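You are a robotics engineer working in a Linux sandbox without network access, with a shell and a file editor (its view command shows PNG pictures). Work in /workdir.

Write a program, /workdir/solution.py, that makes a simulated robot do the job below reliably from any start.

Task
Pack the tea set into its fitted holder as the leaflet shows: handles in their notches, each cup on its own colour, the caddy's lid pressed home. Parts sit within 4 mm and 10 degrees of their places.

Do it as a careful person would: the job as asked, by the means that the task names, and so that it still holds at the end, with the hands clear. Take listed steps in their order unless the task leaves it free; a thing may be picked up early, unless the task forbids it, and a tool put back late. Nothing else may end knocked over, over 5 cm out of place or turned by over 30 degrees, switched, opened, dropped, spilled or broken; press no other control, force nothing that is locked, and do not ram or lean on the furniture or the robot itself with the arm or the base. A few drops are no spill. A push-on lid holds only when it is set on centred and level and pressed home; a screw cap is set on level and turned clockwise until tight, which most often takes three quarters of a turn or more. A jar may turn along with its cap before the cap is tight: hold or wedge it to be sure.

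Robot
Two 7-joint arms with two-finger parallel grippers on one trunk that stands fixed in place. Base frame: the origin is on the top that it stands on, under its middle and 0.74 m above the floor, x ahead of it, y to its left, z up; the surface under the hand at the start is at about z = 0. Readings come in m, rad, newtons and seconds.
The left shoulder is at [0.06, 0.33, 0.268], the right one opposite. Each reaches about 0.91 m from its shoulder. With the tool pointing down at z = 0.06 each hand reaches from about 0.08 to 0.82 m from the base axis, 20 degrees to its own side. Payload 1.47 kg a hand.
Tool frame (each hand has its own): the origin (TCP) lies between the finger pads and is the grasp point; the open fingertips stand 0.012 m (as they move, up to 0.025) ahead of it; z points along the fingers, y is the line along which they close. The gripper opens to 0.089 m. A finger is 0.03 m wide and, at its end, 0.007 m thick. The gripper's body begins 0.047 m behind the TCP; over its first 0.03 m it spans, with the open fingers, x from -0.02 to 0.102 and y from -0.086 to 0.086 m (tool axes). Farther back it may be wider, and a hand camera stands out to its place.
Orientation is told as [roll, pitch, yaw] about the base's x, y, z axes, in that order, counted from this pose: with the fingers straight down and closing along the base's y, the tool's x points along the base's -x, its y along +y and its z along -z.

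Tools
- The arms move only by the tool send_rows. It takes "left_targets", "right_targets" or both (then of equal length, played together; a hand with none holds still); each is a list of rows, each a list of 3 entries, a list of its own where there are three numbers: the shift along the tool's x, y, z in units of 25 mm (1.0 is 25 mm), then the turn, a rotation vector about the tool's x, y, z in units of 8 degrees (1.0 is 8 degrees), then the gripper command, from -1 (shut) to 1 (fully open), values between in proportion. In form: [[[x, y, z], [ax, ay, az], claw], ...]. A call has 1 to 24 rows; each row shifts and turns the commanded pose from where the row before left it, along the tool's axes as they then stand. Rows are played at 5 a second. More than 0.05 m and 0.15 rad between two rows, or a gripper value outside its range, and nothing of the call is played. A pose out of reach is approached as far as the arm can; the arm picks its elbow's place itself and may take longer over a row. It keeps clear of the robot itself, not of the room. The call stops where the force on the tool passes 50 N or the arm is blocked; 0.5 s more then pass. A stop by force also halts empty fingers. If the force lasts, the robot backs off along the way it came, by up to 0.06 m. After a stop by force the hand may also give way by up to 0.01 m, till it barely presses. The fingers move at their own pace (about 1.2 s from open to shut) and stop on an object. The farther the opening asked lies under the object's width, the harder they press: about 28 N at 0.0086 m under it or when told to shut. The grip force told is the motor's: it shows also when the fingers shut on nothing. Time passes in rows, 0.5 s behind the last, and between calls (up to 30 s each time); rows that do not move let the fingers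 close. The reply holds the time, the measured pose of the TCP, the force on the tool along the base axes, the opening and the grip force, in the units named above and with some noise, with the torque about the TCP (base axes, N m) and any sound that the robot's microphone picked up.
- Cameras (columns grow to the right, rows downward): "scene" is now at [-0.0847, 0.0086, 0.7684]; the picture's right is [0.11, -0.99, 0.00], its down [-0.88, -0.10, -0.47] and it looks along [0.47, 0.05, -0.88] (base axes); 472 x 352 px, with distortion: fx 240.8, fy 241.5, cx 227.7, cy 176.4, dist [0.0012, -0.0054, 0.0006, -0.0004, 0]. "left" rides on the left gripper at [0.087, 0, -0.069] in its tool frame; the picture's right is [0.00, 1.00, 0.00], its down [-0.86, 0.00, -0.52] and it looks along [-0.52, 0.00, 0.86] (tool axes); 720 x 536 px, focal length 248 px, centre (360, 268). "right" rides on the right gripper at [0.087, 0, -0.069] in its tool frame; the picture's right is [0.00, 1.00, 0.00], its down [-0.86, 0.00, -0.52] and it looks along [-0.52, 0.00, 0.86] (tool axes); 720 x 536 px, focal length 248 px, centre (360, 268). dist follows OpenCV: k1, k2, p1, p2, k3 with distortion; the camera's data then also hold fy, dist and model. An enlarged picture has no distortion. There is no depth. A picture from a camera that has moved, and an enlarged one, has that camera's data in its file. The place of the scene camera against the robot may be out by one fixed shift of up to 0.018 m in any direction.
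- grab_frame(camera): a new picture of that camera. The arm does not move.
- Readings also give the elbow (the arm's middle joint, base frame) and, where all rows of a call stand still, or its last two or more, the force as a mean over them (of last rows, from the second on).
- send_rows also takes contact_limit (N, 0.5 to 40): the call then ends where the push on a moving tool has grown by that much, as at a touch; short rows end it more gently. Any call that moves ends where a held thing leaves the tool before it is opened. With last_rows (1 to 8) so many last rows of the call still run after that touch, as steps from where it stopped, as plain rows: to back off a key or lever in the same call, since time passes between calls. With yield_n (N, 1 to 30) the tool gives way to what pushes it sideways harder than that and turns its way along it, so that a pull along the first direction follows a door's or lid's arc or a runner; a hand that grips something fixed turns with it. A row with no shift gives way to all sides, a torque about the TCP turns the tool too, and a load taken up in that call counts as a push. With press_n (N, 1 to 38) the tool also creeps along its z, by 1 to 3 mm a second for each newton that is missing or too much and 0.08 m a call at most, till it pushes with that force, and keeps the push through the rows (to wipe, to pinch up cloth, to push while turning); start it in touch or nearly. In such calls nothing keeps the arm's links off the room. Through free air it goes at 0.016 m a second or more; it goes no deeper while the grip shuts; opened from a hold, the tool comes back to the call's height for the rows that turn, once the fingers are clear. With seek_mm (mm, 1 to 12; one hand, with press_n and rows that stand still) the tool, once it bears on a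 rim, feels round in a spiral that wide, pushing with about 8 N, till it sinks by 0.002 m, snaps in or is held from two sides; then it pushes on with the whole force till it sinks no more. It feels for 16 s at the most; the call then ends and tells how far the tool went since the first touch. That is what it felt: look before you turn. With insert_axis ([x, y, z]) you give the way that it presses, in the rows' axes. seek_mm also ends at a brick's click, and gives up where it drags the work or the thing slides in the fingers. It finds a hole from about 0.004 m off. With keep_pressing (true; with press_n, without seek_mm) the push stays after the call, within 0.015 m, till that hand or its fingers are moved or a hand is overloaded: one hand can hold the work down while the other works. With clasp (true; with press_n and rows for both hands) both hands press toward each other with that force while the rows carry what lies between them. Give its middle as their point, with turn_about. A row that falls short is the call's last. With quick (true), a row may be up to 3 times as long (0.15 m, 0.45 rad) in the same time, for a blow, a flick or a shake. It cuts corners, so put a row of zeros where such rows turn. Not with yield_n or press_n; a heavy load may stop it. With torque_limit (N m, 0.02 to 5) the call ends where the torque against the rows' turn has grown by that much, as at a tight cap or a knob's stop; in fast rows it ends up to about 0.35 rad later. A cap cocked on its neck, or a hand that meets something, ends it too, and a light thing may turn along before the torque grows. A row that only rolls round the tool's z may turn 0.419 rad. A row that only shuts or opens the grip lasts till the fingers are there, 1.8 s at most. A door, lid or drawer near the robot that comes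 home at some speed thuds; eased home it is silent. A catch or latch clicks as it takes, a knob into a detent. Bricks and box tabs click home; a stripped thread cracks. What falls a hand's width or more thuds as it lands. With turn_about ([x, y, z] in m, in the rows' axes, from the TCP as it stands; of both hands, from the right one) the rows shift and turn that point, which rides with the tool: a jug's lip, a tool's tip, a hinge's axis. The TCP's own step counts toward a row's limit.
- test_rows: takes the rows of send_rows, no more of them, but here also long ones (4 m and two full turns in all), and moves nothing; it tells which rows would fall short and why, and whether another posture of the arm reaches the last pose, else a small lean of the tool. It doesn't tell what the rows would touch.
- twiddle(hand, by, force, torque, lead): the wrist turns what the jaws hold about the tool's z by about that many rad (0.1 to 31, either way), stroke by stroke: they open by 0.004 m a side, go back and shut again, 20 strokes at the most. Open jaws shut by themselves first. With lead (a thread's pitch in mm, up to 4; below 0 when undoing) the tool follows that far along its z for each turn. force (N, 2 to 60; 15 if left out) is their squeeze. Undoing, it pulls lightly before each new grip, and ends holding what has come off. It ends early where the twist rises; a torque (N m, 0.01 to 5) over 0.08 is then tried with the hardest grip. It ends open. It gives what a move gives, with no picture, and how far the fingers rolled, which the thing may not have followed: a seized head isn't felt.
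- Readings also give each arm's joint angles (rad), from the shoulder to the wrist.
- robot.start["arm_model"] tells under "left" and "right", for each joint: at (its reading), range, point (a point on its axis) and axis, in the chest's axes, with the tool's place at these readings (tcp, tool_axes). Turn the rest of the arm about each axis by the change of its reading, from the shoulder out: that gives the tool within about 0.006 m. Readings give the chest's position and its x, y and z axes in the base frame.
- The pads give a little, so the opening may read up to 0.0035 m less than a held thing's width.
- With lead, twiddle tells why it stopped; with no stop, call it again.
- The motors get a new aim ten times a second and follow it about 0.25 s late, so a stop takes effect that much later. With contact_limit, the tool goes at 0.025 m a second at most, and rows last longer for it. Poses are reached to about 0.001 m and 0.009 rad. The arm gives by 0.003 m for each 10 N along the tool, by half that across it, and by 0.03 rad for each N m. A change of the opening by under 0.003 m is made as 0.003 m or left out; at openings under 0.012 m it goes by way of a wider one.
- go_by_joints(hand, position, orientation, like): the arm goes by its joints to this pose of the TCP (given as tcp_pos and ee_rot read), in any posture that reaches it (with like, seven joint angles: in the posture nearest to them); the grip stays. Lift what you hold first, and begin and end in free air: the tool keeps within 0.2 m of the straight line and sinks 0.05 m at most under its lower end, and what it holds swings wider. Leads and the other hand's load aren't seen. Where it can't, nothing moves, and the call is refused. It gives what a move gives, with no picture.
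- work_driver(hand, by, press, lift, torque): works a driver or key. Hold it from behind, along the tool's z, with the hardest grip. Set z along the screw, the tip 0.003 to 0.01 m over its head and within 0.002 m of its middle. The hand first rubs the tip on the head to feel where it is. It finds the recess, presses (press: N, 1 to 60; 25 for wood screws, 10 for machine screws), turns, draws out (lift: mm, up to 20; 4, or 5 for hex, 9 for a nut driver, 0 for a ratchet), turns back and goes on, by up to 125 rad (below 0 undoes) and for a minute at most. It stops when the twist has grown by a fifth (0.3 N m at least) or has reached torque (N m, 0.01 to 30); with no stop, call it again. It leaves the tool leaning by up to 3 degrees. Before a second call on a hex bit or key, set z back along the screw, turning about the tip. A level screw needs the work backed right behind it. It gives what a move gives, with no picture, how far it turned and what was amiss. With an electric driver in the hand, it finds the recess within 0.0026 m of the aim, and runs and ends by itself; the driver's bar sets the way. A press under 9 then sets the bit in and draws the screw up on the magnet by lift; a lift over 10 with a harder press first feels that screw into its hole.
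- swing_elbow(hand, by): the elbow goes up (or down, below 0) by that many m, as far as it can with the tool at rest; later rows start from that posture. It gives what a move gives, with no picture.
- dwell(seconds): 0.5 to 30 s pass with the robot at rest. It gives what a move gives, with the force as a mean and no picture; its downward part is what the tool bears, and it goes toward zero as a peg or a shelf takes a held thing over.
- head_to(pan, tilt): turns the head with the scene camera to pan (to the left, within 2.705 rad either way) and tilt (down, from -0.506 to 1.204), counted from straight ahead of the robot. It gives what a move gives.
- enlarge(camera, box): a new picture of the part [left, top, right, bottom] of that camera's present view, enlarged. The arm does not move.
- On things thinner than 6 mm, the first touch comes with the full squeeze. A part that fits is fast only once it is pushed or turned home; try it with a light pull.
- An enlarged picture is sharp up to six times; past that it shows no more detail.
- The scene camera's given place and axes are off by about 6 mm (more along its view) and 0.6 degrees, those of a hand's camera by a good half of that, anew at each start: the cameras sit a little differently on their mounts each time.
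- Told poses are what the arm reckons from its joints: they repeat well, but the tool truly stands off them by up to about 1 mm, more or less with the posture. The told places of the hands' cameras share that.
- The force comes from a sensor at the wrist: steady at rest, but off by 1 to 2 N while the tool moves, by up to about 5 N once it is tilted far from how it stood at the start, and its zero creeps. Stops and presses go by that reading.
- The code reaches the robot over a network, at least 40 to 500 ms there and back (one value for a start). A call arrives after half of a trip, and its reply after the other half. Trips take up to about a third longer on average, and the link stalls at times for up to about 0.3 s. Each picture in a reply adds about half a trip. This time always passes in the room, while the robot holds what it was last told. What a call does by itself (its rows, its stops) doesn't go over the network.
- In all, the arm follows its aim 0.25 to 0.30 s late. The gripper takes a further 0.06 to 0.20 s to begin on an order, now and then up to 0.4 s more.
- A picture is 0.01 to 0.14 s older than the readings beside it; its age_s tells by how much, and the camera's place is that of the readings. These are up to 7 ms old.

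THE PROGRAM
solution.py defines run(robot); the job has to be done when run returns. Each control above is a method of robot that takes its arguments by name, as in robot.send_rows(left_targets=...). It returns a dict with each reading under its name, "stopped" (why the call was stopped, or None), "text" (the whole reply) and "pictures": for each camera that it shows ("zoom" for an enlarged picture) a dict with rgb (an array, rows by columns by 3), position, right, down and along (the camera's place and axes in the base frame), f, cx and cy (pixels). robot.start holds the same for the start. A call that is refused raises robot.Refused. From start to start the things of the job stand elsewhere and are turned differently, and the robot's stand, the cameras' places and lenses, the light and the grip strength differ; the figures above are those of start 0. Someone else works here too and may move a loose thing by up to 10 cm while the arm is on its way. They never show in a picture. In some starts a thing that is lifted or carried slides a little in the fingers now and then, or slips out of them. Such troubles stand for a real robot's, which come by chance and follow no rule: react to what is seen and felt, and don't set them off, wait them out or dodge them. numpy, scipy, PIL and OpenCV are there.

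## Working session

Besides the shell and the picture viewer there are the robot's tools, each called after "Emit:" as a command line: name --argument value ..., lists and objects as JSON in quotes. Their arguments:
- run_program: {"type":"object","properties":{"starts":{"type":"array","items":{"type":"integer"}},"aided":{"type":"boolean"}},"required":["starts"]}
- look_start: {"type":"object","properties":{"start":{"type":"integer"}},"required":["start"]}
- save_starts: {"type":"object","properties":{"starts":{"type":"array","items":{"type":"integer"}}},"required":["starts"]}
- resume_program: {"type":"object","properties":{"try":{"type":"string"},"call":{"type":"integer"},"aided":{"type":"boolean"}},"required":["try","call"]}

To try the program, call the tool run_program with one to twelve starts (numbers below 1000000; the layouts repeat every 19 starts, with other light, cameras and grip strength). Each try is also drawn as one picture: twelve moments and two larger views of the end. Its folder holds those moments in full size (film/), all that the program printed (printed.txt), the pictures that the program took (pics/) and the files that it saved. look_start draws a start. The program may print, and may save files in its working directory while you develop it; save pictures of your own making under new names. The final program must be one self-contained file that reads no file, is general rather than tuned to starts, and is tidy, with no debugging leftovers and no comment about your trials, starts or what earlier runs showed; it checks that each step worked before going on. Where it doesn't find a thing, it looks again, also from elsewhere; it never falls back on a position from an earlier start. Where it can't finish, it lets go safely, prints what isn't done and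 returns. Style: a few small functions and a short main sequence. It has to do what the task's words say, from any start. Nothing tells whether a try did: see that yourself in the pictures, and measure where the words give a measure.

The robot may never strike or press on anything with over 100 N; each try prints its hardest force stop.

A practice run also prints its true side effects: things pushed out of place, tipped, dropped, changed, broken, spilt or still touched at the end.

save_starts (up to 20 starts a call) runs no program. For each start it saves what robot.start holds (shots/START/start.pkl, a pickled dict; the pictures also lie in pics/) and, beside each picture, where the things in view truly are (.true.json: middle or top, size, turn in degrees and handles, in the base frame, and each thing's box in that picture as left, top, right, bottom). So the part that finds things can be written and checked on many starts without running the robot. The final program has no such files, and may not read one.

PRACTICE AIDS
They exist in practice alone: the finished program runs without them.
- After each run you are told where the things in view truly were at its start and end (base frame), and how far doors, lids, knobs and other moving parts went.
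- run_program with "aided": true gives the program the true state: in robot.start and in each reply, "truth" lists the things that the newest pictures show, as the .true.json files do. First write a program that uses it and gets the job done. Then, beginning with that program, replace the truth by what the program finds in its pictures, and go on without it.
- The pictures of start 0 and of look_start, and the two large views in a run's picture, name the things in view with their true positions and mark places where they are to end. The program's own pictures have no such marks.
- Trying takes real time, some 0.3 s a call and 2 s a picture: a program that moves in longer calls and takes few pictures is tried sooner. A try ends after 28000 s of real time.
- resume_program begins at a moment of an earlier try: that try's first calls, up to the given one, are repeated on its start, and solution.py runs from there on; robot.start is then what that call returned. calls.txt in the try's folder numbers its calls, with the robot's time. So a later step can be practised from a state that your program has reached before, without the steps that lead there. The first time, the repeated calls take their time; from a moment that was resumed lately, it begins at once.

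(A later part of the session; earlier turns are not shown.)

```bash
cd /workdir && cat src/4_hand.py src/9_dev.py build.sh
```

```text
# ---------------------------------------------------------------- moving

DOWN = np.diag([-1.0, 1.0, -1.0, 1.0])
WIDE, TOUCH = 89.4 * MM, 5
MARGIN = 22 * MM        # kept from all things on the way, which leaves room for a held part to slide
FAR_BOX, NEAR_BOX = [130, 0, 590, 342], [150, 140, 570, 453]


class Setback(Exception):
    """A step didn't go as it should."""


def fingertip(width):
    """How far the fingertips stand ahead of the tool's origin at this opening."""
    return np.sqrt(0.055 ** 2 - (width / 2 - 0.0089) ** 2) - 0.03


def fingers(width):
    half, tip = width / 2 / MM, fingertip(width) / MM
    return [block(-15, 15, side * half, side * (half + thick), tip - back, tip - front) for side in (1, -1)
            for front, back, thick in ((0, 10, 8), (10, 37, 14), (37, 55, 28), (55, 95, 50))]


def gripper(width):
    return fingers(width) + [block(-25, 25, -52, 52, -90, -45), block(-22, 102, -18, 18, -110, -55),
                             block(-50, 50, -55, 55, -260, -90)]


def clearance(boxes, tool, cloud):
    """For each box in the tool's frame: its distance from the cloud's points and from the board's top."""
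    local = apply(inv(tool), cloud)
    local = local[(np.abs(local - (0.01, 0, -0.09)) < (0.13, 0.12, 0.22)).all(1)]
    outside = (np.maximum(np.maximum(box.min(0) - local, local - box.max(0)), 0) for box in boxes)
    return np.minimum([np.sqrt(np.einsum('ij,ij->i', out, out).min(initial=1)) for out in outside],
                      apply(tool, np.array(boxes))[..., 2].min(1) - BOARD_TOP)


def backed(tool, distance):
    """The tool drawn back as nearly upward as it can be while a thing stays between its jaws."""
    return frame(distance * unit((0, 0, 1) - tool[2, 1] * tool[:3, 1])) @ tool


class Hand:
    def __init__(self, robot, side):
        self.robot, self.side = robot, side
        self.base = np.array(robot.start['arm_model'][side]['point'][0][:2])
        self.sign = np.sign(self.base[1])
        self.rest = frame((0.32, 0.48 * self.sign, 0.33), yaw=np.pi) @ DOWN
        self.mount, self.board_tint = np.eye(4), None
        self.opening, self.heard = WIDE, ''
        self.gripped = self.held = None     # a part's pose in the tool's frame: as gripped, and as last seen
        self.note(robot.start)
        self.tool_from_camera = inv(camera_pose(robot.start['pictures'][side])) @ self.pose

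    def note(self, reply):
        self.pose = frame(reply[self.side + '_tcp_pos'], *reply[self.side + '_ee_rot']) @ DOWN
        self.width = reply[self.side + '_grip_width']
        self.wound = abs(reply[self.side + '_joint angles'][2]) > 0.5
        self.heard += ''.join(line for line in reply['text'].splitlines() if line.startswith('heard'))
        return reply

    @property
    def holds(self):
        return self.opening == 0 and self.width > 4 * MM

    def polar(self, pose):
        """A tool pose as radius and bearing from the arm's base, height, roll, pitch, and the wrist's twist."""
        x, y = pose[:2, 3] - self.base
        roll, pitch, yaw = Rotation.from_matrix((pose @ DOWN)[:3, :3]).as_euler('xyz')
        bearing = np.arctan2(y, x)
        return np.array([np.hypot(x, y), bearing, pose[2, 3], roll, pitch, (yaw - bearing) % (2 * np.pi) - np.pi])

    def unpolar(self, radius, bearing, z, roll, pitch, twist):
        x, y = self.base + radius * np.array([np.cos(bearing), np.sin(bearing)])
        return frame((x, y, z), roll, pitch, twist + bearing + np.pi) @ DOWN

    def way(self, start, goal, step, turn=0.14):
        """Poses from start to goal that go round the arm's base and keep the wrist within its range."""
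        a, b = self.polar(start), self.polar(goal)
        radius, bearing, z, roll, pitch, twist = b - a
        count = max(norm([radius, bearing * max(a[0], b[0]), z]) / step, (np.hypot(roll, pitch) + abs(twist + bearing)) / turn)
        return [self.unpolar(*point) for point in np.linspace(a, b, int(count) + 2)[1:]]

    def targets(self, path):
        steps = [inv(a) @ b for a, b in zip([self.pose] + path, path)]
        claw = float(np.clip(2 * self.opening / WIDE - 1, -1, 1))
        return {self.side + '_targets': [[(step[:3, 3] / 0.025).tolist(), (turn_of(step) / (8 * DEG)).tolist(), claw]
                                         for step in steps]}

    def reaches(self, *goals):
        path = [self.pose]
        for goal in goals:
            path += self.way(path[-1], goal, 0.15, 0.8)
        return 'every row is in reach' in self.robot.test_rows(**self.targets(path[1:][:24]))['text']

    def play(self, path, **options):
        """Send the poses as rows. Gives the reason if a call was stopped."""
        rows = self.targets(path)[self.side + '_targets']
        for first in range(0, len(rows), 24):
            reply = self.note(self.robot.send_rows(**{self.side + '_targets': rows[first:first + 24]}, **options))
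            log('   rows', self.side, len(rows), options, mm(self.pose), 'off', mm(inv(path[:first + 24][-1]) @ self.pose), 'w %.1f' % (self.width / MM), np.round(reply[self.side + '_contact_force'], 1), reply['stopped'], reply['time_s'], extra(reply))  #D
            if reply['stopped']:
                return reply['stopped']
        return None

    def move(self, *goals, step=20 * MM):
        """Go through the goals, and make up for what is missing at the last."""
        for _ in range(3):
            path = [self.pose]
            for goal in goals:
                path += self.way(path[-1], goal, step)
            stopped = self.play(path[1:] + path[-1:])
            if stopped:
                raise Setback(stopped)
            if apart(self.pose, goals[-1]) < 3 * MM:
                return
            goals = goals[-1:]
        raise Setback('the arm fell short')

    def rise(self, height, step=10 * MM):
        self.play(self.way(self.pose, raised(self.pose, max(height, 0)), step))

    def feel(self, goal):
        """Go slowly to the goal, or till something is touched. Gives the distance that is left."""
        self.play(self.way(self.pose, goal, 4 * MM), contact_limit=TOUCH)
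        return apart(self.pose, goal)

    def travel(self, goal, cloud, load=None):
        """Go to the goal, over the things on the way, but no higher than that takes."""
        boxes = gripper(max(self.opening, self.width)) + ([] if load is None else [load])
        step = 30 * MM if load is None else 20 * MM
        path = [self.pose] + self.way(self.pose, goal, step)
        lifts = [next((lift for lift in np.arange(0, 0.2, 5 * MM) if clearance(boxes, raised(pose, lift), cloud).min() > MARGIN), 0.2)
                 for pose in path]
        self.move(*map(raised, path, maximum_filter1d(lifts, 3)), goal, step=step * 1.2)

    def grip(self, opening):
        self.opening = opening
        self.play([self.pose] * 2)

    def look(self, box):
        picture = self.robot.enlarge(camera=self.side, box=box)['pictures']['zoom']
        self.pose = camera_pose(picture) @ self.tool_from_camera
        return keep(View(picture, self, [apply(self.pose, finger) for finger in fingers(self.width)]), picture)  #D
        return View(picture, self, [apply(self.pose, finger) for finger in fingers(self.width)])

    def unwind(self):
        """Rise and go to rest by the joints, in the posture that leaves them all room to turn."""
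        self.rise(self.rest[2, 3] - self.pose[2, 3], 40 * MM)
        with suppress(self.robot.Refused):
            self.note(self.robot.go_by_joints(hand=self.side, position=self.rest[:3, 3].tolist(),
                                              orientation=[0, 0, np.pi], like=[-0.5, -0.5, 0, 2.2, 0, 1.4, -0.5]))
        log('   unwound', self.side, mm(self.pose), self.wound)  #D




import pickle, time, re
_LOG = open('log.txt', 'w'); _VIEWS = []; _TRUTH = {}
def log(*a): print(*a, file=_LOG, flush=True)
def mm(T): return '[%.1f %.1f %.1f | %.1f %.1f %.1f]' % (*(T[:3, 3] / MM), *(Rotation.from_matrix((T @ DOWN if T[2, 2] < 0 else T)[:3, :3]).as_euler('xyz') / DEG))
def extra(reply):
    return ' '.join(l for l in reply['text'].split('\n') if not re.match(r'(time_s|left|right|chest|head|truth)', l))[:300]
def keep(view, picture):
    h = view.hand; log('   pic', Spy.n, h.side)
    _VIEWS.append(dict(n=Spy.n, side=h.side, pose=h.pose, width=h.width, mount=h.mount, pic={k: v for k, v in picture.items() if k != 'rgb'}, truth=Spy.truth))
    pickle.dump(_VIEWS, open('views.pkl', 'wb'))
    return view
class Spy:
    n = 0; truth = None
    def __init__(s, robot): s.r = robot; s.start = robot.start; s.Refused = robot.Refused
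    def __getattr__(s, name):
        def call(**k):
            Spy.n += 1
            r = getattr(s.r, name)(**k)
            if name == 'enlarge': Spy.truth = r.get('truth')
            return r
        return call
def finish(job):
    pickle.dump({h.side: (h.mount, h.board_tint) for h in job.hands}, open('hands.pkl', 'wb'))
    log('cpu', time.process_time())
#!/bin/bash
cd /workdir
cat src/[1-5]_*.py src/9_dev.py > solution.py
cat src/[1-5]_*.py | grep -v '#D$' > dev/final.py
cp dev/final.py dev/core.py
python -c "import ast;ast.parse(open('solution.py').read());ast.parse(open('dev/final.py').read())" && wc -l dev/final.py
```

```bash
cd /workdir && cat src/5_job.py
```

```text
# ---------------------------------------------------------------- the job

SEEN = 0.3                          # the least score of a thing that is there
SPARE, SLACK = 13 * MM, 8 * MM      # by which the jaws open wider than a part, to take it and to let it go
SURVEY = [(0.37, 0.38, 180), (0.27, 0.33, 90), (0.42, 0.38, -90), (0.27, 0.16, -90), (0.29, 0.02, 0), (0.38, 0.02, 180)]
HOLDER_SPOTS = grid(0.2, 0.5, -0.25, 0.25, HOLDER_TOP, 7 * MM)
ATTEMPTS = 8


def grips(part):
    """Tool poses in the part's frame, by lean about the jaws' line, turn about the part's axis and shift along the part."""
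    turns = range(-45, 46, 15) if part.shape.keyed else range(-90, 90, 15)
    leans, shifts, lengthwise, depth = range(-45, 46, 15), [0], (0, 0, -1), part.depth
    if part.shape is TONGS:
        turns, shifts, lengthwise = [0], range(-30, 31, 10), (1, 0, 0)
    elif part.toppled:
        leans, shifts, depth = range(-165, 181, 15), range(0, int(part.height) - 3, 10), 5
    back = frame((0, 0, depth * MM - fingertip(part.width * MM)))
    return {(lean, turn + half, shift): frame(np.add(np.multiply(shift, lengthwise), (0, 0, part.height)) * MM,
                                              yaw=(turn + half) * DEG) @ DOWN @ frame(pitch=lean * DEG) @ back
            for lean in leans for turn in turns for half in (0, 180) for shift in shifts}


def load_box(part, held):
    points = apply(held, part.shape.surface)
    return block(*np.c_[points.min(0), points.max(0)].ravel() / MM)


class Job:
    def __init__(self, robot):
        self.parts, self.hands = tea_set(), [Hand(robot, 'left'), Hand(robot, 'right')]
        self.hand, self.holder, self.leaflet = self.hands[1], None, None
        self.survey_heights = cycle((0.3, 0.24))

    # What stands where

    def where(self, part):
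        """A packed part's pose is kept in the holder's frame, a loose part's in the robot's."""
        return self.holder @ part.pose if part.packed else part.pose

    def seat(self, part):
        if part.base:
            rim = self.where(part.base) @ frame((0, 0, part.base.shape.rims[0][0, 2]))
            return frame(rim[:3, 3] - (0, 0, part.sunk * MM))
        return self.holder @ frame(np.r_[part.well, -part.sunk] * MM, yaw=-90 * DEG)

    def sits(self, part):
        off = inv(self.seat(part)) @ part.pose
        return norm(off[:3, 3]) < 3.5 * MM and (norm(turn_of(off)) if part.shape.keyed else tilt_of(off)) < 8 * DEG

    def cloud(self, but=None):
        things = [(HOLDER, self.holder), (LEAFLET, self.leaflet)]
        things += [(part.shape, self.where(part)) for part in self.parts if part is not but]
        return np.vstack([np.zeros((0, 3))] + [apply(pose, shape.surface) for shape, pose in things if pose is not None])

    def on_holder(self, spots, margin=0):
        return (np.abs(apply(inv(self.holder), spots))[:, :2] < np.add((0.095, 0.14), margin)).all(1)

    def rest(self):
        hand = self.hand
        hand.rise(0.2 - hand.pose[2, 3], 40 * MM)
        hand.opening = WIDE
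        with suppress(Setback):
            hand.travel(hand.rest, self.cloud())
        hand.unwind()

    def use(self, hand):
        if hand is not self.hand or hand.wound:
            self.rest()
        self.hand = hand
        return hand

    # Finding things

    def view_from(self, pose, box=FAR_BOX):
        self.hand.travel(pose, self.cloud())
        return self.hand.look(box)

    def calibrate(self, views):
        """Find the holder in two views that face each other, and calibrate the hand's camera on it."""
        hand = self.hand
        (first, score), (second, _) = (find_rigid(HOLDER, [view], HOLDER_SPOTS, spins(80), FREE) for view in views)
        if score < SEEN or apart(first, second) > 0.04:
            raise Setback('the holder was not found')
        holder = frame((*(first + second)[:2, 3] / 2, HOLDER_TOP), yaw=np.arctan2(first[1, 0], first[0, 0]))
        hand.mount = inv(views[0].told) @ holder @ inv(first) @ views[0].camera
        self.holder = calibrate(hand, holder, views)
        close = [self.view_from(self.holder @ frame((0, 0, 0.11), yaw=yaw * hand.sign * DEG) @ DOWN, NEAR_BOX)
                 for yaw in (90, -90)]
        self.holder = calibrate(hand, self.holder, views + close)
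        board = apply(self.holder, along(rectangle(-110, 110, -180, 180, -28), 5 * MM)[0])
        hand.board_tint = np.median(gather(views, lambda view: view.tint, board), axis=0)
        log('holder', hand.side, mm(self.holder), 'mount', mm(hand.mount), '%.2f' % score)  #D

    def find_holder(self, views, blinds=()):
        """Measure where the holder is now: it is loose."""
        packed = [apply(self.where(part), solid) for part in self.parts if part.packed for solid in part.shape.solids]
        masked = [view.without([*packed, *blinds]) for view in views]
        found = fit(HOLDER, self.holder, masked, UPRIGHT)
        if found[1] < SEEN + 0.1:
            found = max(found, find_rigid(HOLDER, views, HOLDER_SPOTS, spins(80), LEVEL), key=by_score)
        log('refit', mm(found[0]), '%.2f' % found[1])  #D
        if found[1] < SEEN:
            raise Setback('the holder was not found')
        self.holder = found[0]

    def share_wells(self, views):
        """Give each cup the well of its colour."""
        cups = [part for part in self.parts if part.shape is CUP]
        floors = [apply(self.holder, ring(4, -cups[0].sunk, *well)) for well in CUP_WELLS]
        likeness = [[gather(views, lambda view: view.likeness(cup.tints), floor).mean() for floor in floors] for cup in cups]
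        for cup, well in zip(cups, linear_sum_assignment(likeness, maximize=True)[1]):
            cup.well = CUP_WELLS[well]

    def assign(self, parts, found):
        """Share the places of the sightings among the parts, so that their scores add up to the most. Gives those seen."""
        places, best = [], {}
        for part, pose, score in sorted((sighting for sighting in found if sighting[2] > SEEN), key=lambda s: -s[2]):
            middle = apply(pose, part.shape.surface.mean(0))[:2]
            place = next((k for k, other in enumerate(places) if norm(middle - other) < 0.03), len(places))
            places += [middle] * (place == len(places))
            best.setdefault((parts.index(part), place), (score, pose))
        scores = [[best.get((row, place), [0])[0] for place in range(len(places))] for row in range(len(parts))]
        pairs = [pair for pair in zip(*linear_sum_assignment(scores, maximize=True)) if pair in best]
        for row, place in pairs:
            parts[row].pose = best[row, place][1]
            log('found', parts[row].name, mm(parts[row].pose), '%.2f' % best[row, place][0])  #D
        return [parts[row] for row, _ in pairs]

    def survey(self):
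        """Look over the table with both hands for the holder, the leaflet and the parts that are not packed."""
        loose, found, all_views = [part for part in self.parts if not part.packed], [], []
        height = next(self.survey_heights)
        for hand in self.hands[::-1]:
            self.use(hand).opening = WIDE
            views = [self.view_from(frame((x, y * hand.sign, height), yaw=yaw * hand.sign * DEG) @ DOWN) for x, y, yaw in SURVEY]
            if hand.board_tint is None:
                self.calibrate(views[-2:])
            else:
                self.find_holder(views[-2:])
            spots = grid(0.04, 0.6, -0.03, 0.64, 3 * MM, 2.5 * MM) * (1, hand.sign, 1)
            spots = spots[~self.on_holder(spots, 0.01)]
            found += [(part, pose, score) for part in loose for pose, score in sightings(part, views, spots, 24)
                      if abs(part.shape.lowest(pose) - BOARD_TOP / 2) < 6 * MM]
            all_views += views
        self.assign(loose, found)
        if self.leaflet is None:
            self.share_wells(all_views[-2:])
            self.leaflet, _ = find_rigid(LEAFLET, all_views, grid(0.4, 0.7, -0.3, 0.3, 0, 7 * MM),
                                         [frame(yaw=yaw * DEG) for yaw in range(-30, 31, 3)], LEVEL)
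            log('leaflet', mm(self.leaflet), _)  #D

    def look_round(self, part):
        """Look for a part from three sides of the place where it was last, however it may lie. Tells if it was seen."""
        near = part.pose
        hand = self.use(min(self.hands, key=lambda hand: norm(near[:2, 3] - hand.base)))
        hand.opening = WIDE
        radius, bearing = hand.polar(near)[:2]
        views = [self.view_from(hand.unpolar(max(radius, 0.24), bearing, 0.22, 0, 0, twist * DEG)) for twist in (-80, 0, 80)]
        with suppress(Setback):
            self.find_holder(views)
        x, y = near[:2, 3]
        spots = grid(x - 0.15, x + 0.15, y - 0.15, y + 0.15, 3 * MM, 2.5 * MM)
        upper = self.on_holder(spots)
        spots = np.vstack([spots[~upper]] + [spots[upper] * (1, 1, 0) + (0, 0, HOLDER_TOP - sunk) for sunk in (0, 0.012)])
        taken = np.array([apply(self.where(other), other.shape.surface.mean(0)) for other in self.parts
                          if other is not part and other.pose is not None]).reshape(-1, 3)
        found = [(pose, score) for most_tilt in (24, 180) for pose, score in sightings(part, views, spots, most_tilt)
                 if part.shape.lowest(pose) > -4 * MM and (norm(taken - apply(pose, part.shape.surface.mean(0)), axis=1) > 0.025).all()]
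        found += [match_resting(part, near, views), match(part, [self.seat(part)], views, LEVEL)]
        for pose, score in found: log('   seen', mm(pose), '%.2f' % score)  #D
        return self.assign([part], [(part, *sighting) for sighting in found])

    def find(self, part, attempt):
        """Look as widely as it takes: the more often a part has failed, the less the old views are trusted."""
        if attempt:
            self.rest()
        if part.pose is None or attempt > 1:
            self.survey()
        if part.pose is None:
            raise Setback('it was not found')
        if attempt and not self.look_round(part):
            raise Setback('it was not found')

    # Choosing a grip

    def costs(self, part, pose, spare):
        """For each grip that has room with the part at the pose: how awkward it is."""
        cloud = np.vstack([self.cloud(but=part), apply(pose, part.shape.surface)])
        local = apply(inv(pose), cloud)
        cloud = cloud[(norm(local[:, :2], axis=1) > (part.width / 2 + 5) * MM) & (norm(local, axis=1) < 0.3)]
        boxes, costs = gripper(part.width * MM + spare), {}
        for (lean, turn, shift), grip in grips(part).items():
            tool = pose @ grip
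            twist, wrist = abs(self.hand.polar(tool)[5]), self.hand.polar(tool @ frame((0, 0, -0.2)))[0]
            if (tool[2, 2] < -0.45 and twist < 160 * DEG and wrist > 0.14
                    and min(room := clearance(boxes, tool, cloud)) > 1.5 * MM):
                costs[lean, turn, shift] = (np.maximum(6 * MM / room - 0.4, 0).sum() + (abs(lean) + abs(shift)) / 30
                                            + (twist / (150 * DEG)) ** 4 + max(0, 0.2 - wrist) / 0.03 + abs(tool[2, 1])
                                            + part.shape.keyed * (1 + np.cos(turn * DEG)) / 4)
        return costs

    def plan(self, part):
        """Choose the hand and its grip, and how the part is to be turned in its seat for this grip to have room."""
        table, seat = grips(part), part.pose if part.toppled else self.seat(part)
        for hand in sorted(self.hands, key=lambda hand: norm(part.pose[:2, 3] - hand.base)):
            self.use(hand)
            picks, puts = self.costs(part, part.pose, SPARE), self.costs(part, raised(seat, part.gap * MM), SLACK)
            pairs = [(picks[a] + puts[b], a, b) for a in picks for b in puts
                     if a == b or a[0] == b[0] and not part.shape.keyed]
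            tried, out_of_reach = 0, set()
            for cost, a, b in sorted(pairs):
                if a in out_of_reach or tried > 40:
                    continue
                tried += 1
                pick, put = part.pose @ table[a], seat @ table[b]
                if not hand.reaches(backed(pick, 0.06), pick):
                    out_of_reach.add(a)
                elif hand.reaches(raised(pick, 0.03), raised(put, 0.05), put):
                    log('plan', part.name, hand.side, a, b, '%.2f %.2f' % (picks[a], puts[b]), 'tries', tried)  #D
                    return table[a], frame(yaw=(b[1] - a[1]) * DEG)
        raise Setback('no grip has room')

    # Handling a part

    def pick(self, part, grip):
        """Look at the part from close by, grip it and lift it."""
        hand = self.hand
        hand.opening = part.width * MM + SPARE
        pose, score = match_resting(part, part.pose, [self.view_from(backed(part.pose @ grip, 0.06), NEAR_BOX)])
        log('close', part.name, mm(pose), 'moved', mm(inv(part.pose) @ pose), '%.2f' % score)  #D
        if score < SEEN or apart(pose, part.pose) > 6 * MM:
            raise Setback('it is not where it was')
        part.pose = pose
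        hand.move(backed(pose @ grip, 0.045))
        if hand.feel(pose @ grip) > 3 * MM:
            raise Setback('the fingers met something')
        hand.grip(0)
        if not hand.holds or abs(hand.width - part.width * MM) > 4.5 * MM and not part.toppled:
            raise Setback('the grip missed it')
        hand.gripped = hand.held = inv(hand.pose) @ pose
        hand.move(raised(hand.pose, 15 * MM), step=8 * MM)
        self.measure(part)

    def measure(self, part):
        """See how the part sits in the hand. Gives the view."""
        hand = self.hand
        view = hand.look(NEAR_BOX)
        pose, score = match_held(part, hand.pose @ hand.gripped, view, hand.pose)
        log('held', part.name, mm(inv(hand.pose) @ pose), 'slid', mm(inv(hand.held) @ inv(hand.pose) @ pose), '%.2f' % score)  #D
        if not hand.holds or score < SEEN / 2:
            raise Setback('it is not in the hand as it should be')
        hand.held = inv(hand.pose) @ pose
        if tilt_of(inv(hand.gripped) @ hand.held) > 20 * DEG:
            raise Setback('it has swung in the hand')
        return view

    def line_up(self, part, spin):
        """Carry the part over its seat, and look at both till they agree."""
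        hand = self.hand
        for _ in range(4):
            hover = raised(self.seat(part) @ spin @ inv(hand.held), part.sunk * MM + MARGIN)
            if apart(hand.pose, hover) > 8 * MM:
                hand.travel(hover, self.cloud(but=part), load_box(part, hand.held))
            else:
                hand.move(hover)
            view = self.measure(part)
            self.find_holder([view], [apply(hand.pose @ hand.held, solid) for solid in part.shape.solids])
            off = inv(raised(self.seat(part) @ spin, part.sunk * MM + MARGIN)) @ hand.pose @ hand.held
            log('hover', mm(self.holder), 'off', mm(off))  #D
            if norm(off[:3, 3]) < 2 * MM and norm(turn_of(off)) < 3 * DEG:
                return

    def put(self, part, spin):
        """Lower the part into its seat by touch. If it keeps catching on the rim, feel round for the seat."""
        hand = self.hand
        for attempt in range(3):
            self.line_up(part, spin)
            seated = self.seat(part) @ spin @ inv(hand.held)
            deep_enough = seated[2, 3] + (part.gap + 3) * MM
            hand.move(raised(seated, (part.sunk + 5) * MM))
            hand.feel(raised(seated, (part.gap or -4) * MM))
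            if attempt and hand.pose[2, 3] > deep_enough:
                hand.play([hand.pose] * 2, press_n=6, seek_mm=4, insert_axis=(-hand.pose[2, :3]).tolist())
            log('lowered', part.name, mm(inv(self.seat(part) @ spin) @ hand.pose @ hand.held))  #D
            if hand.pose[2, 3] < deep_enough or not hand.holds:
                return
            hand.move(raised(seated, part.sunk * MM + MARGIN), step=8 * MM)
        raise Setback('it does not go into its seat')

    def stand_up(self, part):
        """Hold the part over the freest spot of the table, as upright as there is room for."""
        hand, cloud = self.hand, self.cloud(but=part)
        spots = grid(0.28, 0.45, 0.1, 0.45, BOARD_TOP, 0.02) * (1, hand.sign, 1)
        spot = max(spots, key=lambda spot: norm(cloud[::10, :2] - spot[:2], axis=1).min())
        bearing, choices = hand.polar(frame(spot))[1], []
        for lean in np.arange(-60, 61, 10) * DEG:
            for twist in np.arange(-150, 151, 30) * DEG:
                tool = hand.unpolar(0, bearing, 0, 0, lean, twist)
                pose = tool @ hand.held
                tool = frame(spot - (*pose[:2, 3], part.shape.lowest(pose))) @ tool
                if clearance(gripper(hand.width + SLACK), tool, cloud).min() > 1.5 * MM:
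                    choices.append((raised(tool, MARGIN), tilt_of(pose) + abs(twist) / 30))
        for tool, _ in sorted(choices, key=by_score):
            if hand.reaches(raised(hand.pose, 0.03), raised(tool, 0.03), raised(tool, -MARGIN)):
                log('stand up', mm(tool), 'part', mm(tool @ hand.held))  #D
                return hand.travel(tool, cloud, load_box(part, hand.held))

    def set_down(self, part):
        """Stand the part on the table, if it is still in the hand."""
        hand = self.hand
        hand.grip(0)
        if hand.holds:
            with suppress(Setback):
                self.stand_up(part)
            hand.feel(raised(hand.pose, -4 * MM - part.shape.lowest(hand.pose @ hand.held)))

    def let_go(self, part):
        hand = self.hand
        if hand.held is not None:
            part.pose, hand.held = hand.pose @ hand.held, None
        if hand.holds:
            hand.grip(max(hand.width, part.width * MM) + SLACK)
        hand.rise(0.05)

    def carry(self, part):
        grip, spin = self.plan(part)
        try:
            self.pick(part, grip)
            if part.toppled:
                raise Setback('it has to be stood up first')
            self.put(part, spin)
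        except Setback:
            if self.hand.held is not None:
                self.set_down(part)
            raise
        finally:
            self.let_go(part)

    def check(self, part):
        """See that the part sits in its seat."""
        seat = self.seat(part)
        view = self.hand.look(NEAR_BOX).without(floor=seat[2, 3] + part.sunk * MM)
        part.pose, score = match(part, [seat], [view], LEVEL)
        log('check', part.name, mm(inv(seat) @ part.pose), '%.2f' % score)  #D
        if score < SEEN or not self.sits(part):
            raise Setback('it does not sit in its seat')

    def press(self, lid):
        """Push the lid home with the shut fingertips on its middle, till it snaps."""
        hand = self.hand
        top = self.seat(lid)[:3, 3] + (0, 0, lid.shape.surface[:, 2].max() + fingertip(0))
        tool = hand.unpolar(*hand.polar(frame(top))[:3], 0, 0, hand.polar(hand.pose)[5])
        hand.grip(0)
        for _ in range(3):
            hand.move(raised(tool, 0.05), raised(tool, 0.015))
            hand.feel(raised(tool, -4 * MM))
            hand.play([hand.pose] * 15, press_n=38)
            hand.rise(0.035)
            if any('snap' in either.heard for either in self.hands):
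                return
        raise Setback('it does not snap home')

    def pack(self, part):
        if not self.sits(part):
            self.carry(part)
            self.check(part)
        if part.shape is CADDY_LID:
            self.press(part)
        part.pose = inv(self.holder) @ (part.pose if part.shape is CADDY else self.seat(part))
        part.packed = True


def run(robot):
    robot = Spy(robot)  #D
    job = Job(robot)
    for hand in job.hands:
        hand.unwind()
    for part in job.parts:
        for attempt in range(ATTEMPTS):
            if part.packed or part.base and not part.base.packed:
                break
            try:
                job.find(part, attempt)
                job.pack(part)
            except (Setback, robot.Refused) as setback:
                print(f'{part.name}: {setback}')
                log('SETBACK', part.name, setback)  #D
    job.rest()
    left = [part.name for part in job.parts if not part.packed]
    print('Not packed: ' + ', '.join(left) if left else 'The tea set is packed.')
    finish(job)  #D
```

```bash
cd /workdir && grep -n "unwound" runs/017_start38/log.txt | head -80; sed -n 395,425p runs/017_start38/log.txt | cut -c1-330
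```

```text
2:   unwound left [319.9 479.8 329.6 | 0.1 0.0 -179.9] False
4:   unwound right [319.7 -480.1 330.2 | 0.0 -0.2 -180.0] False
30:   unwound right [320.1 -480.0 329.6 | 0.1 0.1 -180.0] False
68:   unwound left [320.1 480.2 330.1 | 0.0 0.2 179.9] False
92:   unwound left [454.9 321.4 60.0 | -2.0 45.2 134.7] True
96:   unwound left [320.3 479.8 329.8 | 0.2 0.1 179.9] False
118:   unwound left [319.7 480.2 330.2 | 0.0 0.1 -180.0] False
162:   unwound left [319.8 480.1 329.9 | 0.3 0.1 180.0] False
183:   unwound left [320.2 480.4 330.3 | 0.3 0.1 179.9] False
204:   unwound left [320.1 480.2 330.0 | 0.0 0.0 179.9] False
208:   unwound left [320.0 480.2 330.1 | 0.0 0.1 -180.0] False
228:   unwound right [320.1 -479.7 329.7 | 0.0 0.0 179.9] False
318:   unwound left [319.6 479.6 330.1 | -0.2 0.1 179.9] False
336:   unwound left [319.7 479.6 330.3 | -0.1 -0.1 -179.9] False
346:   unwound left [320.5 480.0 329.6 | -0.2 -0.0 -179.9] False
350:   unwound left [320.4 480.1 329.6 | 0.3 0.1 -179.9] False
370:   unwound right [319.7 -480.0 329.8 | -0.1 -0.2 180.0] False
399:   unwound left [319.8 479.8 330.0 | 0.1 0.1 -180.0] False
424:   unwound left [320.3 480.1 330.0 | 0.0 -0.1 179.9] False
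428:   unwound left [320.2 480.1 330.2 | 0.0 0.0 179.9] False
448:   unwound right [319.8 -479.8 329.6 | -0.2 0.0 179.9] False
498:   unwound left [319.7 480.0 329.7 | 0.0 0.2 179.8] False
502:   unwound left [319.7 480.0 330.2 | -0.1 0.2 179.9] False
522:   unwound right [320.0 -480.0 329.8 | 0.3 -0.1 179.9] False
551:   unwound left [320.2 479.7 330.2 | -0.2 0.1 -180.0] False
579:   unwound left [319.9 479.7 329.9 | -0.2 -0.1 179.9] False
583:   unwound left [319.9 479.7 330.0 | 0.3 0.0 179.9] False
603:   unwound right [320.3 -480.2 329.8 | 0.1 -0.2 180.0] False
656:   unwound left [320.1 480.2 329.7 | 0.1 0.1 180.0] False
660:   unwound left [320.0 480.3 330.1 | 0.0 0.2 180.0] False
680:   unwound right [320.1 -480.1 329.9 | 0.2 0.0 -180.0] False
709:   unwound left [320.1 479.6 330.1 | 0.0 -0.1 -179.8] False
737:   unwound left [320.1 480.0 329.8 | -0.3 0.0 179.8] False
741:   unwound left [320.0 480.1 330.0 | 0.2 0.1 -179.7] False
761:   unwound right [319.9 -480.0 330.1 | -0.1 -0.1 179.9] False
833:   unwound left [319.9 480.2 330.5 | -0.1 0.0 179.9] False
883:   unwound left [320.6 479.8 330.1 | -0.2 -0.3 179.9] False
905:   unwound right [319.4 -480.1 330.2 | 0.1 0.1 179.8] False
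920:   unwound right [320.5 -480.1 329.7 | 0.2 0.2 -179.9] False
940:   unwound right [319.6 -480.2 330.1 | -0.1 0.0 -179.9] False
967:   unwound left [320.4 479.9 329.8 | 0.0 0.2 -179.7] False
981:   unwound right [319.6 -480.3 330.7 | 0.0 -0.2 -179.9] False
1001:   unwound right [319.6 -479.8 329.9 | -0.2 -0.1 180.0] False
1028:   unwound left [319.9 480.0 329.8 | 0.0 -0.1 -179.8] False
1042:   unwound right [319.6 -479.6 329.8 | 0.0 -0.2 179.8] False
1062:   unwound right [319.6 -479.6 330.0 | 0.1 -0.1 180.0] False
1089:   unwound left [319.9 480.1 330.0 | 0.0 0.1 -180.0] False
1103:   unwound right [319.8 -480.4 330.5 | -0.1 -0.1 179.9] False
1123:   unwound right [319.8 -480.3 329.9 | -0.1 -0.1 -179.9] False
1150:   unwound left [319.8 480.1 330.2 | 0.0 0.0 179.9] False
1164:   unwound right [319.6 -479.9 330.1 | 0.1 0.2 179.9] False
1185:   unwound right [320.4 -480.4 330.4 | -0.2 0.0 -179.8] False
1212:   unwound left [319.7 480.4 330.3 | 0.1 0.0 -179.9] False
1226:   unwound right [319.5 -479.7 329.6 | 0.1 -0.2 -179.9] False
1246:   unwound right [319.8 -479.8 329.9 | 0.2 -0.1 179.8] False
1273:   unwound left [320.0 480.2 330.2 | 0.0 -0.2 179.9] False
1305:   unwound right [319.9 -480.2 329.8 | -0.2 0.1 -179.8] False
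1355:   unwound right [319.9 -479.9 329.7 | 0.0 -0.2 179.9] False
1379:   unwound right [319.5 -479.8 330.3 | 0.1 0.1 179.8] False
1418:   unwound right [320.6 -481.1 330.5 | 0.0 0.1 -179.8] True
1422:   unwound right [319.8 -480.6 330.4 | -0.1 0.1 -180.0] False
1442:   unwound right [320.3 -479.8 330.3 | 0.1 -0.1 -179.9] False
1468:   unwound left [319.8 479.9 329.6 | 0.2 0.1 180.0] False
1512:   unwound right [320.2 -479.8 329.8 | 0.1 0.1 -179.9] False
1534:   unwound right [319.5 -479.6 329.4 | -0.2 0.2 179.8] False
1573:   unwound right [320.0 -479.9 330.4 | 0.1 -0.1 179.8] False
1593:   unwound right [320.1 -479.5 330.2 | -0.1 0.0 -180.0] False
1618:   unwound left [320.3 479.7 329.8 | -0.2 0.1 -179.8] False
1677:   unwound right [319.5 -480.3 329.8 | 0.2 0.3 -179.8] False
1699:   unwound right [320.1 -479.9 329.8 | 0.2 0.0 -179.7] False
1747:   unwound right [319.5 -479.8 329.7 | 0.1 0.1 179.9] False
1775:   unwound right [319.4 -479.4 330.0 | 0.1 0.1 -179.9] False
found tongs [493.2 -36.1 6.1 | 2.2 -0.3 -80.8] 0.61
   rows left 1 {} [380.0 19.4 301.2 | 0.1 -0.3 180.0] off [0.3 0.1 -0.1 | 0.1 0.1 -0.0] w 88.4 [ 0.1 -0.6 -0.3] None 719.2 stops so far: 1, the hardest at 62 N
   rows left 23 {} [320.1 480.2 329.3 | 0.1 0.2 -180.0] off [0.1 -0.2 0.7 | -0.1 0.2 -0.0] w 88.4 [ 0.2 -0.4 -0.6] None 724.4 stops so far: 1, the hardest at 62 N
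   rows left 1 {} [320.3 480.1 330.2 | 0.1 0.2 -180.0] off [0.2 0.1 -0.2 | 0.0 0.0 -0.0] w 88.4 [ 0.3 -0.4 -0.6] None 725.3 stops so far: 1, the hardest at 62 N
   unwound left [319.8 479.8 330.0 | 0.1 0.1 -180.0] False
   rows left 20 {} [500.6 136.7 219.2 | 0.5 -0.3 76.1] off [0.2 0.6 0.8 | -0.5 -0.3 0.3] w 88.4 [ 0.2 -0.2 -0.7] None 731.1 stops so far: 1, the hardest at 62 N
   pic 302 left
   rows left 14 {} [501.8 137.4 220.3 | 0.1 0.4 156.6] off [0.2 -0.8 -0.3 | -0.1 0.4 -0.2] w 88.4 [ 0.1 -0.3 -0.7] None 734.7 stops so far: 1, the hardest at 62 N
   pic 304 left
   rows left 13 {} [501.9 137.2 220.6 | 0.0 0.0 -123.7] off [0.7 0.3 -0.6 | 0.0 0.0 0.1] w 88.4 [ 0.1  0.1 -0.2] None 738.1 stops so far: 1, the hardest at 62 N
   pic 306 left
refit [319.5 30.2 34.0 | 0.0 0.0 0.0] 0.69
   seen [509.4 141.8 27.1 | 0.3 -85.0 -0.1] 0.34
   seen [508.8 166.3 28.3 | -2.8 -82.8 -0.3] 0.29
   seen [502.0 137.4 13.6 | 19.6 53.1 11.1] 0.11
   seen [367.1 111.9 40.0 | 0.0 -0.0 -0.0] 0.09
found infuser [509.4 141.8 27.1 | 0.3 -85.0 -0.1] 0.34
plan infuser left (120, 180, 20) (120, 180, 20) 5.26 5.16 tries 1
   rows left 14 {} [514.9 142.0 101.8 | 0.1 25.2 -179.8] off [-0.2 -0.2 0.3 | -0.1 0.2 -0.1] w 60.4 [ 0.2 -0.5 -0.9] None 750.7 stops so far: 1, the hardest at 62 N
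   pic 310 left
close infuser [509.1 141.8 27.1 | 1.7 -84.8 -0.1] moved [0.0 -0.0 -0.3 | -1.5 0.2 -0.0] 0.34
   rows left 2 {} [514.9 142.1 86.5 | -0.4 24.7 -178.4] off [-0.1 -0.3 0.6 | 0.2 -0.1 -0.0] w 60.4 [ 0.1 -0.3 -0.2] None 752.0 stops so far: 1, the hardest at 62 N
   rows left 12 {'contact_limit': 5} [514.3 141.8 42.0 | 0.1 24.8 -178.2] off [-0.4 0.1 -0.1 | -0.1 0.0 -0.2] w 60.4 [ 0.  -0.3  0. ] None 755.0 stops so far: 1, the hardest at 62 N
   rows left 2 {} [514.4 142.3 42.0 | 0.1 24.8 -178.2] off [0.1 -0.5 0.0 | -0.0 0.0 0.0] w 0.0 [ 0.2 -0.2 -0.5] None 757.5 stops so far: 1, the hardest at 62 N
   rows left 5 {} [513.9 142.3 91.2 | 0.1 24.7 -178.2] off [-0.8 -0.0 0.5 | 0.0 -0.1 -0.0] w 0.0 [ 0.2 -0.3 -0.7] None 759.1 stops so far: 1, the hardest at 62 N
SETBACK infuser the grip missed it
   rows left 3 {} [513.9 141.9 200.8 | 0.0 25.2 -178.2] off [0.3 0.4 -0.7 | 0.1 0.5 0.0] w 0.0 [ 0.2 -0.1 -0.5] None 760.5 stops so far: 1, the hardest at 62 N
   rows left 20 {} [320.9 480.2 330.8 | 0.0 0.0 179.9] off [0.9 -0.2 -0.8 | 0.0 0.0 0.1] w 88.8 [ 0.3 -0.6 -0.7] None 766.3 stops so far: 1, the hardest at 62 N
   rows left 1 {} [321.0 480.2 330.8 | 0.0 0.0 179.9] off [0.1 -0.0 0.0 | 0.0 0.0 0.0] w 88.8 [ 0.4 -0.7 -0.7] None 767.2 stops so far: 1, the hardest at 62 N
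   unwound left [320.3 480.1 330.0 | 0.0 -0.1 179.9] False
   rows left 1 {} [320.3 480.1 330.2 | -0.1 0.0 179.9] off [-0.0 0.0 -0.2 | 0.1 0.1 0.0] w 88.8 [ 0.  -0.1 -0.3] None 769.3 stops so far: 1, the hardest at 62 N
```

```bash
cd /workdir && ls runs/017_start38; grep -n "go_by_joints" runs/017_start38/calls.txt | head -40 | cut -c1-250
```

```text
calls.txt
film
film.png
hands.pkl
log.txt
pics
printed.txt
solution.py
views.pkl
2:2 3.8 s go_by_joints
4:4 7.6 s go_by_joints
29:29 93.4 s go_by_joints
53:53 177.9 s go_by_joints
74:74 209.6 s go_by_joints
78:78 219.6 s go_by_joints
88:88 245.6 s go_by_joints
126:126 301.0 s go_by_joints
136:136 325.8 s go_by_joints
158:158 359.2 s go_by_joints
162:162 363.2 s go_by_joints
181:181 424.3 s go_by_joints
239:239 562.4 s go_by_joints
249:249 584.9 s go_by_joints
258:258 604.8 s go_by_joints
262:262 608.8 s go_by_joints
281:281 667.7 s go_by_joints
300:300 726.5 s go_by_joints
318:318 768.5 s go_by_joints
322:322 772.5 s go_by_joints
341:341 831.4 s go_by_joints
374:374 923.7 s go_by_joints
378:378 927.7 s go_by_joints
397:397 987.2 s go_by_joints
416:416 1046.8 s go_by_joints
431:431 1084.2 s go_by_joints
435:435 1088.2 s go_by_joints
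454:454 1148.0 s go_by_joints
484:484 1233.8 s go_by_joints
488:488 1237.8 s go_by_joints
507:507 1296.6 s go_by_joints
526:526 1357.0 s go_by_joints
541:541 1393.9 s go_by_joints
545:545 1397.9 s go_by_joints
564:564 1457.5 s go_by_joints
615:615 1574.1 s go_by_joints
644:644 1628.2 s go_by_joints
664:664 1667.3 s go_by_joints
674:674 1688.6 s go_by_joints
693:693 1747.1 s go_by_joints
```

```bash
cd /workdir && sed -n 66,100p runs/017_start38/log.txt | cut -c1-420; echo ...; grep -n "hardest at" runs/017_start38/log.txt | head -2 | cut -c1-400; sed -n 1408,1422p runs/017_start38/log.txt | cut -c1-380; cat dev/hook_topple.py
```

```text
   rows left 23 {} [320.6 480.3 329.7 | 0.0 -0.2 179.8] off [0.6 -0.3 0.3 | 0.0 -0.2 0.2] w 88.8 [ 0.  -0.1 -0.5] None 175.7 
   rows left 1 {} [320.7 480.3 329.9 | 0.0 -0.2 179.9] off [0.1 -0.0 0.1 | -0.0 -0.0 -0.1] w 88.8 [ 0.  -0.1 -0.4] None 176.5 
   unwound left [320.1 480.2 330.1 | 0.0 0.2 179.9] False
plan teapot left (0, 195, 0) (0, 195, 0) 0.03 0.77 tries 1
   rows left 17 {} [464.5 241.4 106.5 | -0.4 0.0 117.1] off [0.0 0.5 1.3 | -0.2 0.1 -0.0] w 70.0 [ 0.   0.  -0.2] None 183.0 
   pic 57 left
close teapot [465.8 242.0 6.2 | 0.3 0.3 -78.1] moved [0.2 -0.0 -0.2 | -0.2 0.0 -0.1] 0.54
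   rows left 2 {} [465.1 241.3 92.8 | -0.4 0.0 117.1] off [0.2 0.4 -0.3 | 0.0 0.2 -0.2] w 70.0 [ 0.4  0.2 -0.5] None 184.4 
   rows left 12 {'contact_limit': 5} [464.9 242.0 47.5 | -0.6 -0.5 117.1] off [-0.6 0.5 0.0 | 0.3 -0.3 -0.2] w 70.0 [ 0.3 -0.1 -0.3] None 187.4 
   rows left 2 {} [465.0 242.1 47.6 | -0.6 -0.5 116.7] off [-0.0 -0.1 -0.1 | -0.1 0.0 0.4] w 54.8 [ 0.  -0.3  0.2] None 189.4 
   rows left 3 {} [464.8 242.5 62.1 | -0.5 -0.6 116.8] off [-0.4 0.0 0.5 | -0.1 -0.1 -0.1] w 54.8 [ 0.1 -0.1 -1.7] None 190.7 
   pic 62 left
held teapot [1.1 -0.1 41.2 | 0.0 -0.6 -165.1] slid [0.3 -0.0 0.3 | 0.1 -0.2 -0.1] 0.56
stand up [379.9 299.9 69.0 | 0.0 60.0 144.6] part [380.0 300.0 35.9 | -5.4 18.7 -51.1]
   rows left 17 {} [380.1 299.0 69.2 | 0.7 59.9 145.4] off [0.5 0.6 0.6 | -0.0 -0.1 -0.4] w 54.8 [ 0.  -0.3 -1.5] None 197.3 
   rows left 4 {'contact_limit': 5} [380.2 300.1 55.8 | 0.0 60.2 144.9] off [-0.7 -1.0 -0.3 | 0.2 0.3 0.3] w 54.8 [-0.1 -0.2 -1.7] None 198.8 
TOPPLE teapot [410.0 279.4 36.3 | 24.5 -57.5 -63.7]
   rows left 2 {} [380.2 299.8 56.0 | 0.0 60.2 144.9] off [0.3 0.2 0.1 | 0.0 0.0 0.0] w 64.7 [-0.2 -0.2 -0.5] None 200.0 
   rows left 6 {} [380.0 299.4 105.8 | 0.0 60.1 144.9] off [-0.1 0.4 0.2 | 0.0 -0.1 -0.0] w 64.7 [-0.1 -0.2 -0.8] None 201.8 
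   rows left 5 {} [380.0 299.5 105.7 | 0.0 60.2 144.9] off [-43.5 -0.1 24.9 | -0.0 0.1 0.0] w 64.7 [-0.1 -0.2 -0.7] None 202.7 
SETBACK teapot toppled on purpose
   rows left 3 {} [380.0 299.5 105.6 | 0.0 60.2 144.9] off [-81.9 0.0 46.9 | 0.0 0.0 0.0] w 64.7 [-0.2 -0.1 -0.7] None 203.5 
   rows left 15 {} [380.1 299.8 106.5 | 0.0 60.2 144.9] off [60.1 180.2 223.5 | 0.0 60.2 35.1] w 88.8 [-0.2 -0.1 -0.7] None 205.2 
   rows left 13 {} [380.1 299.8 106.5 | 0.0 60.2 144.9] off [60.1 180.2 223.5 | 0.0 60.2 35.1] w 88.8 [-0.2 -0.2 -0.8] None 206.0 
   rows left 13 {} [380.1 299.8 106.5 | 0.0 60.2 144.9] off [60.1 180.2 223.5 | 0.0 60.2 35.1] w 88.8 [-0.2 -0.3 -0.7] None 206.9 
   rows left 6 {} [380.1 299.8 106.5 | 0.0 60.2 144.9] off [-194.0 0.0 111.0 | 0.0 0.0 0.0] w 88.8 [-0.2 -0.2 -0.7] None 207.7 
   unwound left [454.9 321.4 60.0 | -2.0 45.2 134.7] True
   rows left 4 {} [454.1 322.0 200.0 | -2.0 45.2 134.8] off [-0.7 0.1 -0.7 | 0.1 -0.0 -0.1] w 88.8 [ 0.1  0.1 -0.6] None 211.2 stops so far: 1, the hardest at 62 N
   rows left 15 {} [320.0 479.9 329.3 | 0.2 -0.0 179.9] off [0.0 0.1 0.7 | -0.2 -0.0 0.1] w 88.8 [ 0.3  0.  -0.2] None 214.8 stops so far: 1, the hardest at 62 N
   rows left 1 {} [320.1 479.9 329.3 | 0.1 0.0 179.9] off [0.1 -0.0 0.7 | 0.1 0.0 0.0] w 88.8 [ 0.4  0.1 -0.1] None 215.7 stops so far: 1, the hardest at 62 N
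   unwound left [320.3 479.8 329.8 | 0.2 0.1 179.9] False
   rows left 15 {} [409.4 279.6 219.2 | 0.3 -0.2 91.8] off [-0.3 0.5 0.8 | -0.3 -0.2 -0.0] w 88.8 [ 0.2 -0.2 -0.2] None 223.3 stops so far: 1, the hardest at 62 N
   pic 80 left
   rows left 14 {} [410.3 279.6 220.2 | 0.0 0.2 171.7] off [0.3 -0.3 -0.2 | 0.0 0.2 0.1] w 88.8 [ 0.3  0.1 -0.4] None 226.9 stops so far: 1, the hardest at 62 N
   pic 82 left
...
93:   rows left 4 {} [454.1 322.0 200.0 | -2.0 45.2 134.8] off [-0.7 0.1 -0.7 | 0.1 -0.0 -0.1] w 88.8 [ 0.1  0.1 -0.6] None 211.2 stops so far: 1, the hardest at 62 N
94:   rows left 15 {} [320.0 479.9 329.3 | 0.2 -0.0 179.9] off [0.0 0.1 0.7 | -0.2 -0.0 0.1] w 88.8 [ 0.3  0.  -0.2] None 214.8 stops so far: 1, the hardest at 62 N
   rows right 2 {} [436.8 -317.9 66.1 | 3.8 50.0 -179.0] off [0.5 -0.2 0.2 | 0.1 0.2 0.0] w 38.9 [-2.9 -1.6  2.4] None 2667.1 stops so far: 1, the hardest at 62 N
stand up [439.8 -319.9 81.2 | 0.0 0.0 -178.5] part [440.0 -320.0 28.1 | -0.4 0.4 1.1]
   rows right 10 {} [440.0 -320.5 81.4 | 0.0 0.1 -178.9] off [0.2 0.6 -0.2 | 0.0 0.1 0.4] w 38.9 [-3.  -1.7  2. ] None 2670.2 stops so far: 1, the hardest at 62 N
   rows right 9 {'contact_limit': 5} [439.9 -320.5 59.7 | -0.1 0.1 -178.9] off [-0.1 -0.0 -10.5 | 0.1 0.0 0.0] w 38.9 [-3.2 -2.   2.8] stopped in row 8 (right hand): the force on the tool changed by as much as was asked; the commanded pose now lies on the row's line, as far along as the tool got 2672.4 stops so far: 1, the hardest at 62 N stopped in row 8 (right hand): the forc
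   rows right 2 {} [440.0 -320.5 59.6 | -0.1 0.1 -178.9] off [0.1 0.0 0.1 | 0.0 0.0 -0.0] w 47.9 [-2.8 -1.9  2. ] None 2673.6 stops so far: 1, the hardest at 62 N
   rows right 6 {} [439.7 -320.7 109.5 | 0.0 0.1 -178.9] off [-0.3 0.2 0.1 | -0.1 -0.0 -0.0] w 47.9 [-2.7 -1.7  1.9] None 2675.6 stops so far: 1, the hardest at 62 N
SETBACK green cup it has to be stood up first
   rows right 3 {} [439.7 -320.1 200.2 | 0.0 0.2 -178.9] off [0.0 -0.6 -0.2 | -0.0 0.1 0.0] w 47.9 [-2.6 -1.8  2.1] None 2676.9 stops so far: 1, the hardest at 62 N
   rows right 12 {} [320.4 -481.3 329.2 | 0.0 0.1 -179.8] off [0.4 1.3 0.8 | 0.0 0.1 -0.2] w 88.4 [-2.9 -1.9  2.2] None 2680.5 stops so far: 1, the hardest at 62 N
   rows right 1 {} [320.6 -481.1 330.5 | 0.0 0.1 -179.8] off [0.2 -0.2 -0.5 | 0.0 0.0 -0.0] w 88.4 [-2.9 -2.1  2. ] None 2681.4 stops so far: 1, the hardest at 62 N
   unwound right [320.6 -481.1 330.5 | 0.0 0.1 -179.8] True
   rows right 1 {} [320.6 -481.1 330.4 | 0.0 0.1 -179.8] off [-0.0 0.0 0.1 | -0.0 0.0 0.0] w 88.4 [-2.7 -1.7  2. ] None 2682.3 stops so far: 1, the hardest at 62 N
   rows right 4 {} [320.6 -480.0 329.3 | 0.0 0.1 -179.8] off [0.6 0.0 0.7 | 0.0 0.1 -0.2] w 88.4 [-2.6 -1.6  2.1] None 2683.8 stops so far: 1, the hardest at 62 N
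   rows right 1 {} [320.7 -480.1 330.5 | 0.0 0.1 -179.8] off [0.1 0.1 -0.5 | -0.0 0.0 0.0] w 88.4 [-3.1 -1.7  2.1] None 2684.6 stops so far: 1, the hardest at 62 N
   unwound right [319.8 -480.6 330.4 | -0.1 0.1 -180.0] False

_put = Job.put; _done = set()
def put(self, part, spin):
    if part.name in _done or part.shape is TONGS: return _put(self, part, spin)
    _done.add(part.name); hand = self.hand; real = hand.held
    hand.held = nudged(real, np.r_[0, 0, 0, 0, -80 * DEG, 0], (0, 0, part.height * MM))
    self.stand_up(part); hand.held = real
    hand.feel(raised(hand.pose, 14 * MM - part.shape.lowest(hand.pose @ hand.held)))
    log('TOPPLE', part.name, mm(hand.pose @ real)); self.let_go(part)
    raise Setback('toppled on purpose')
Job.put = put
```

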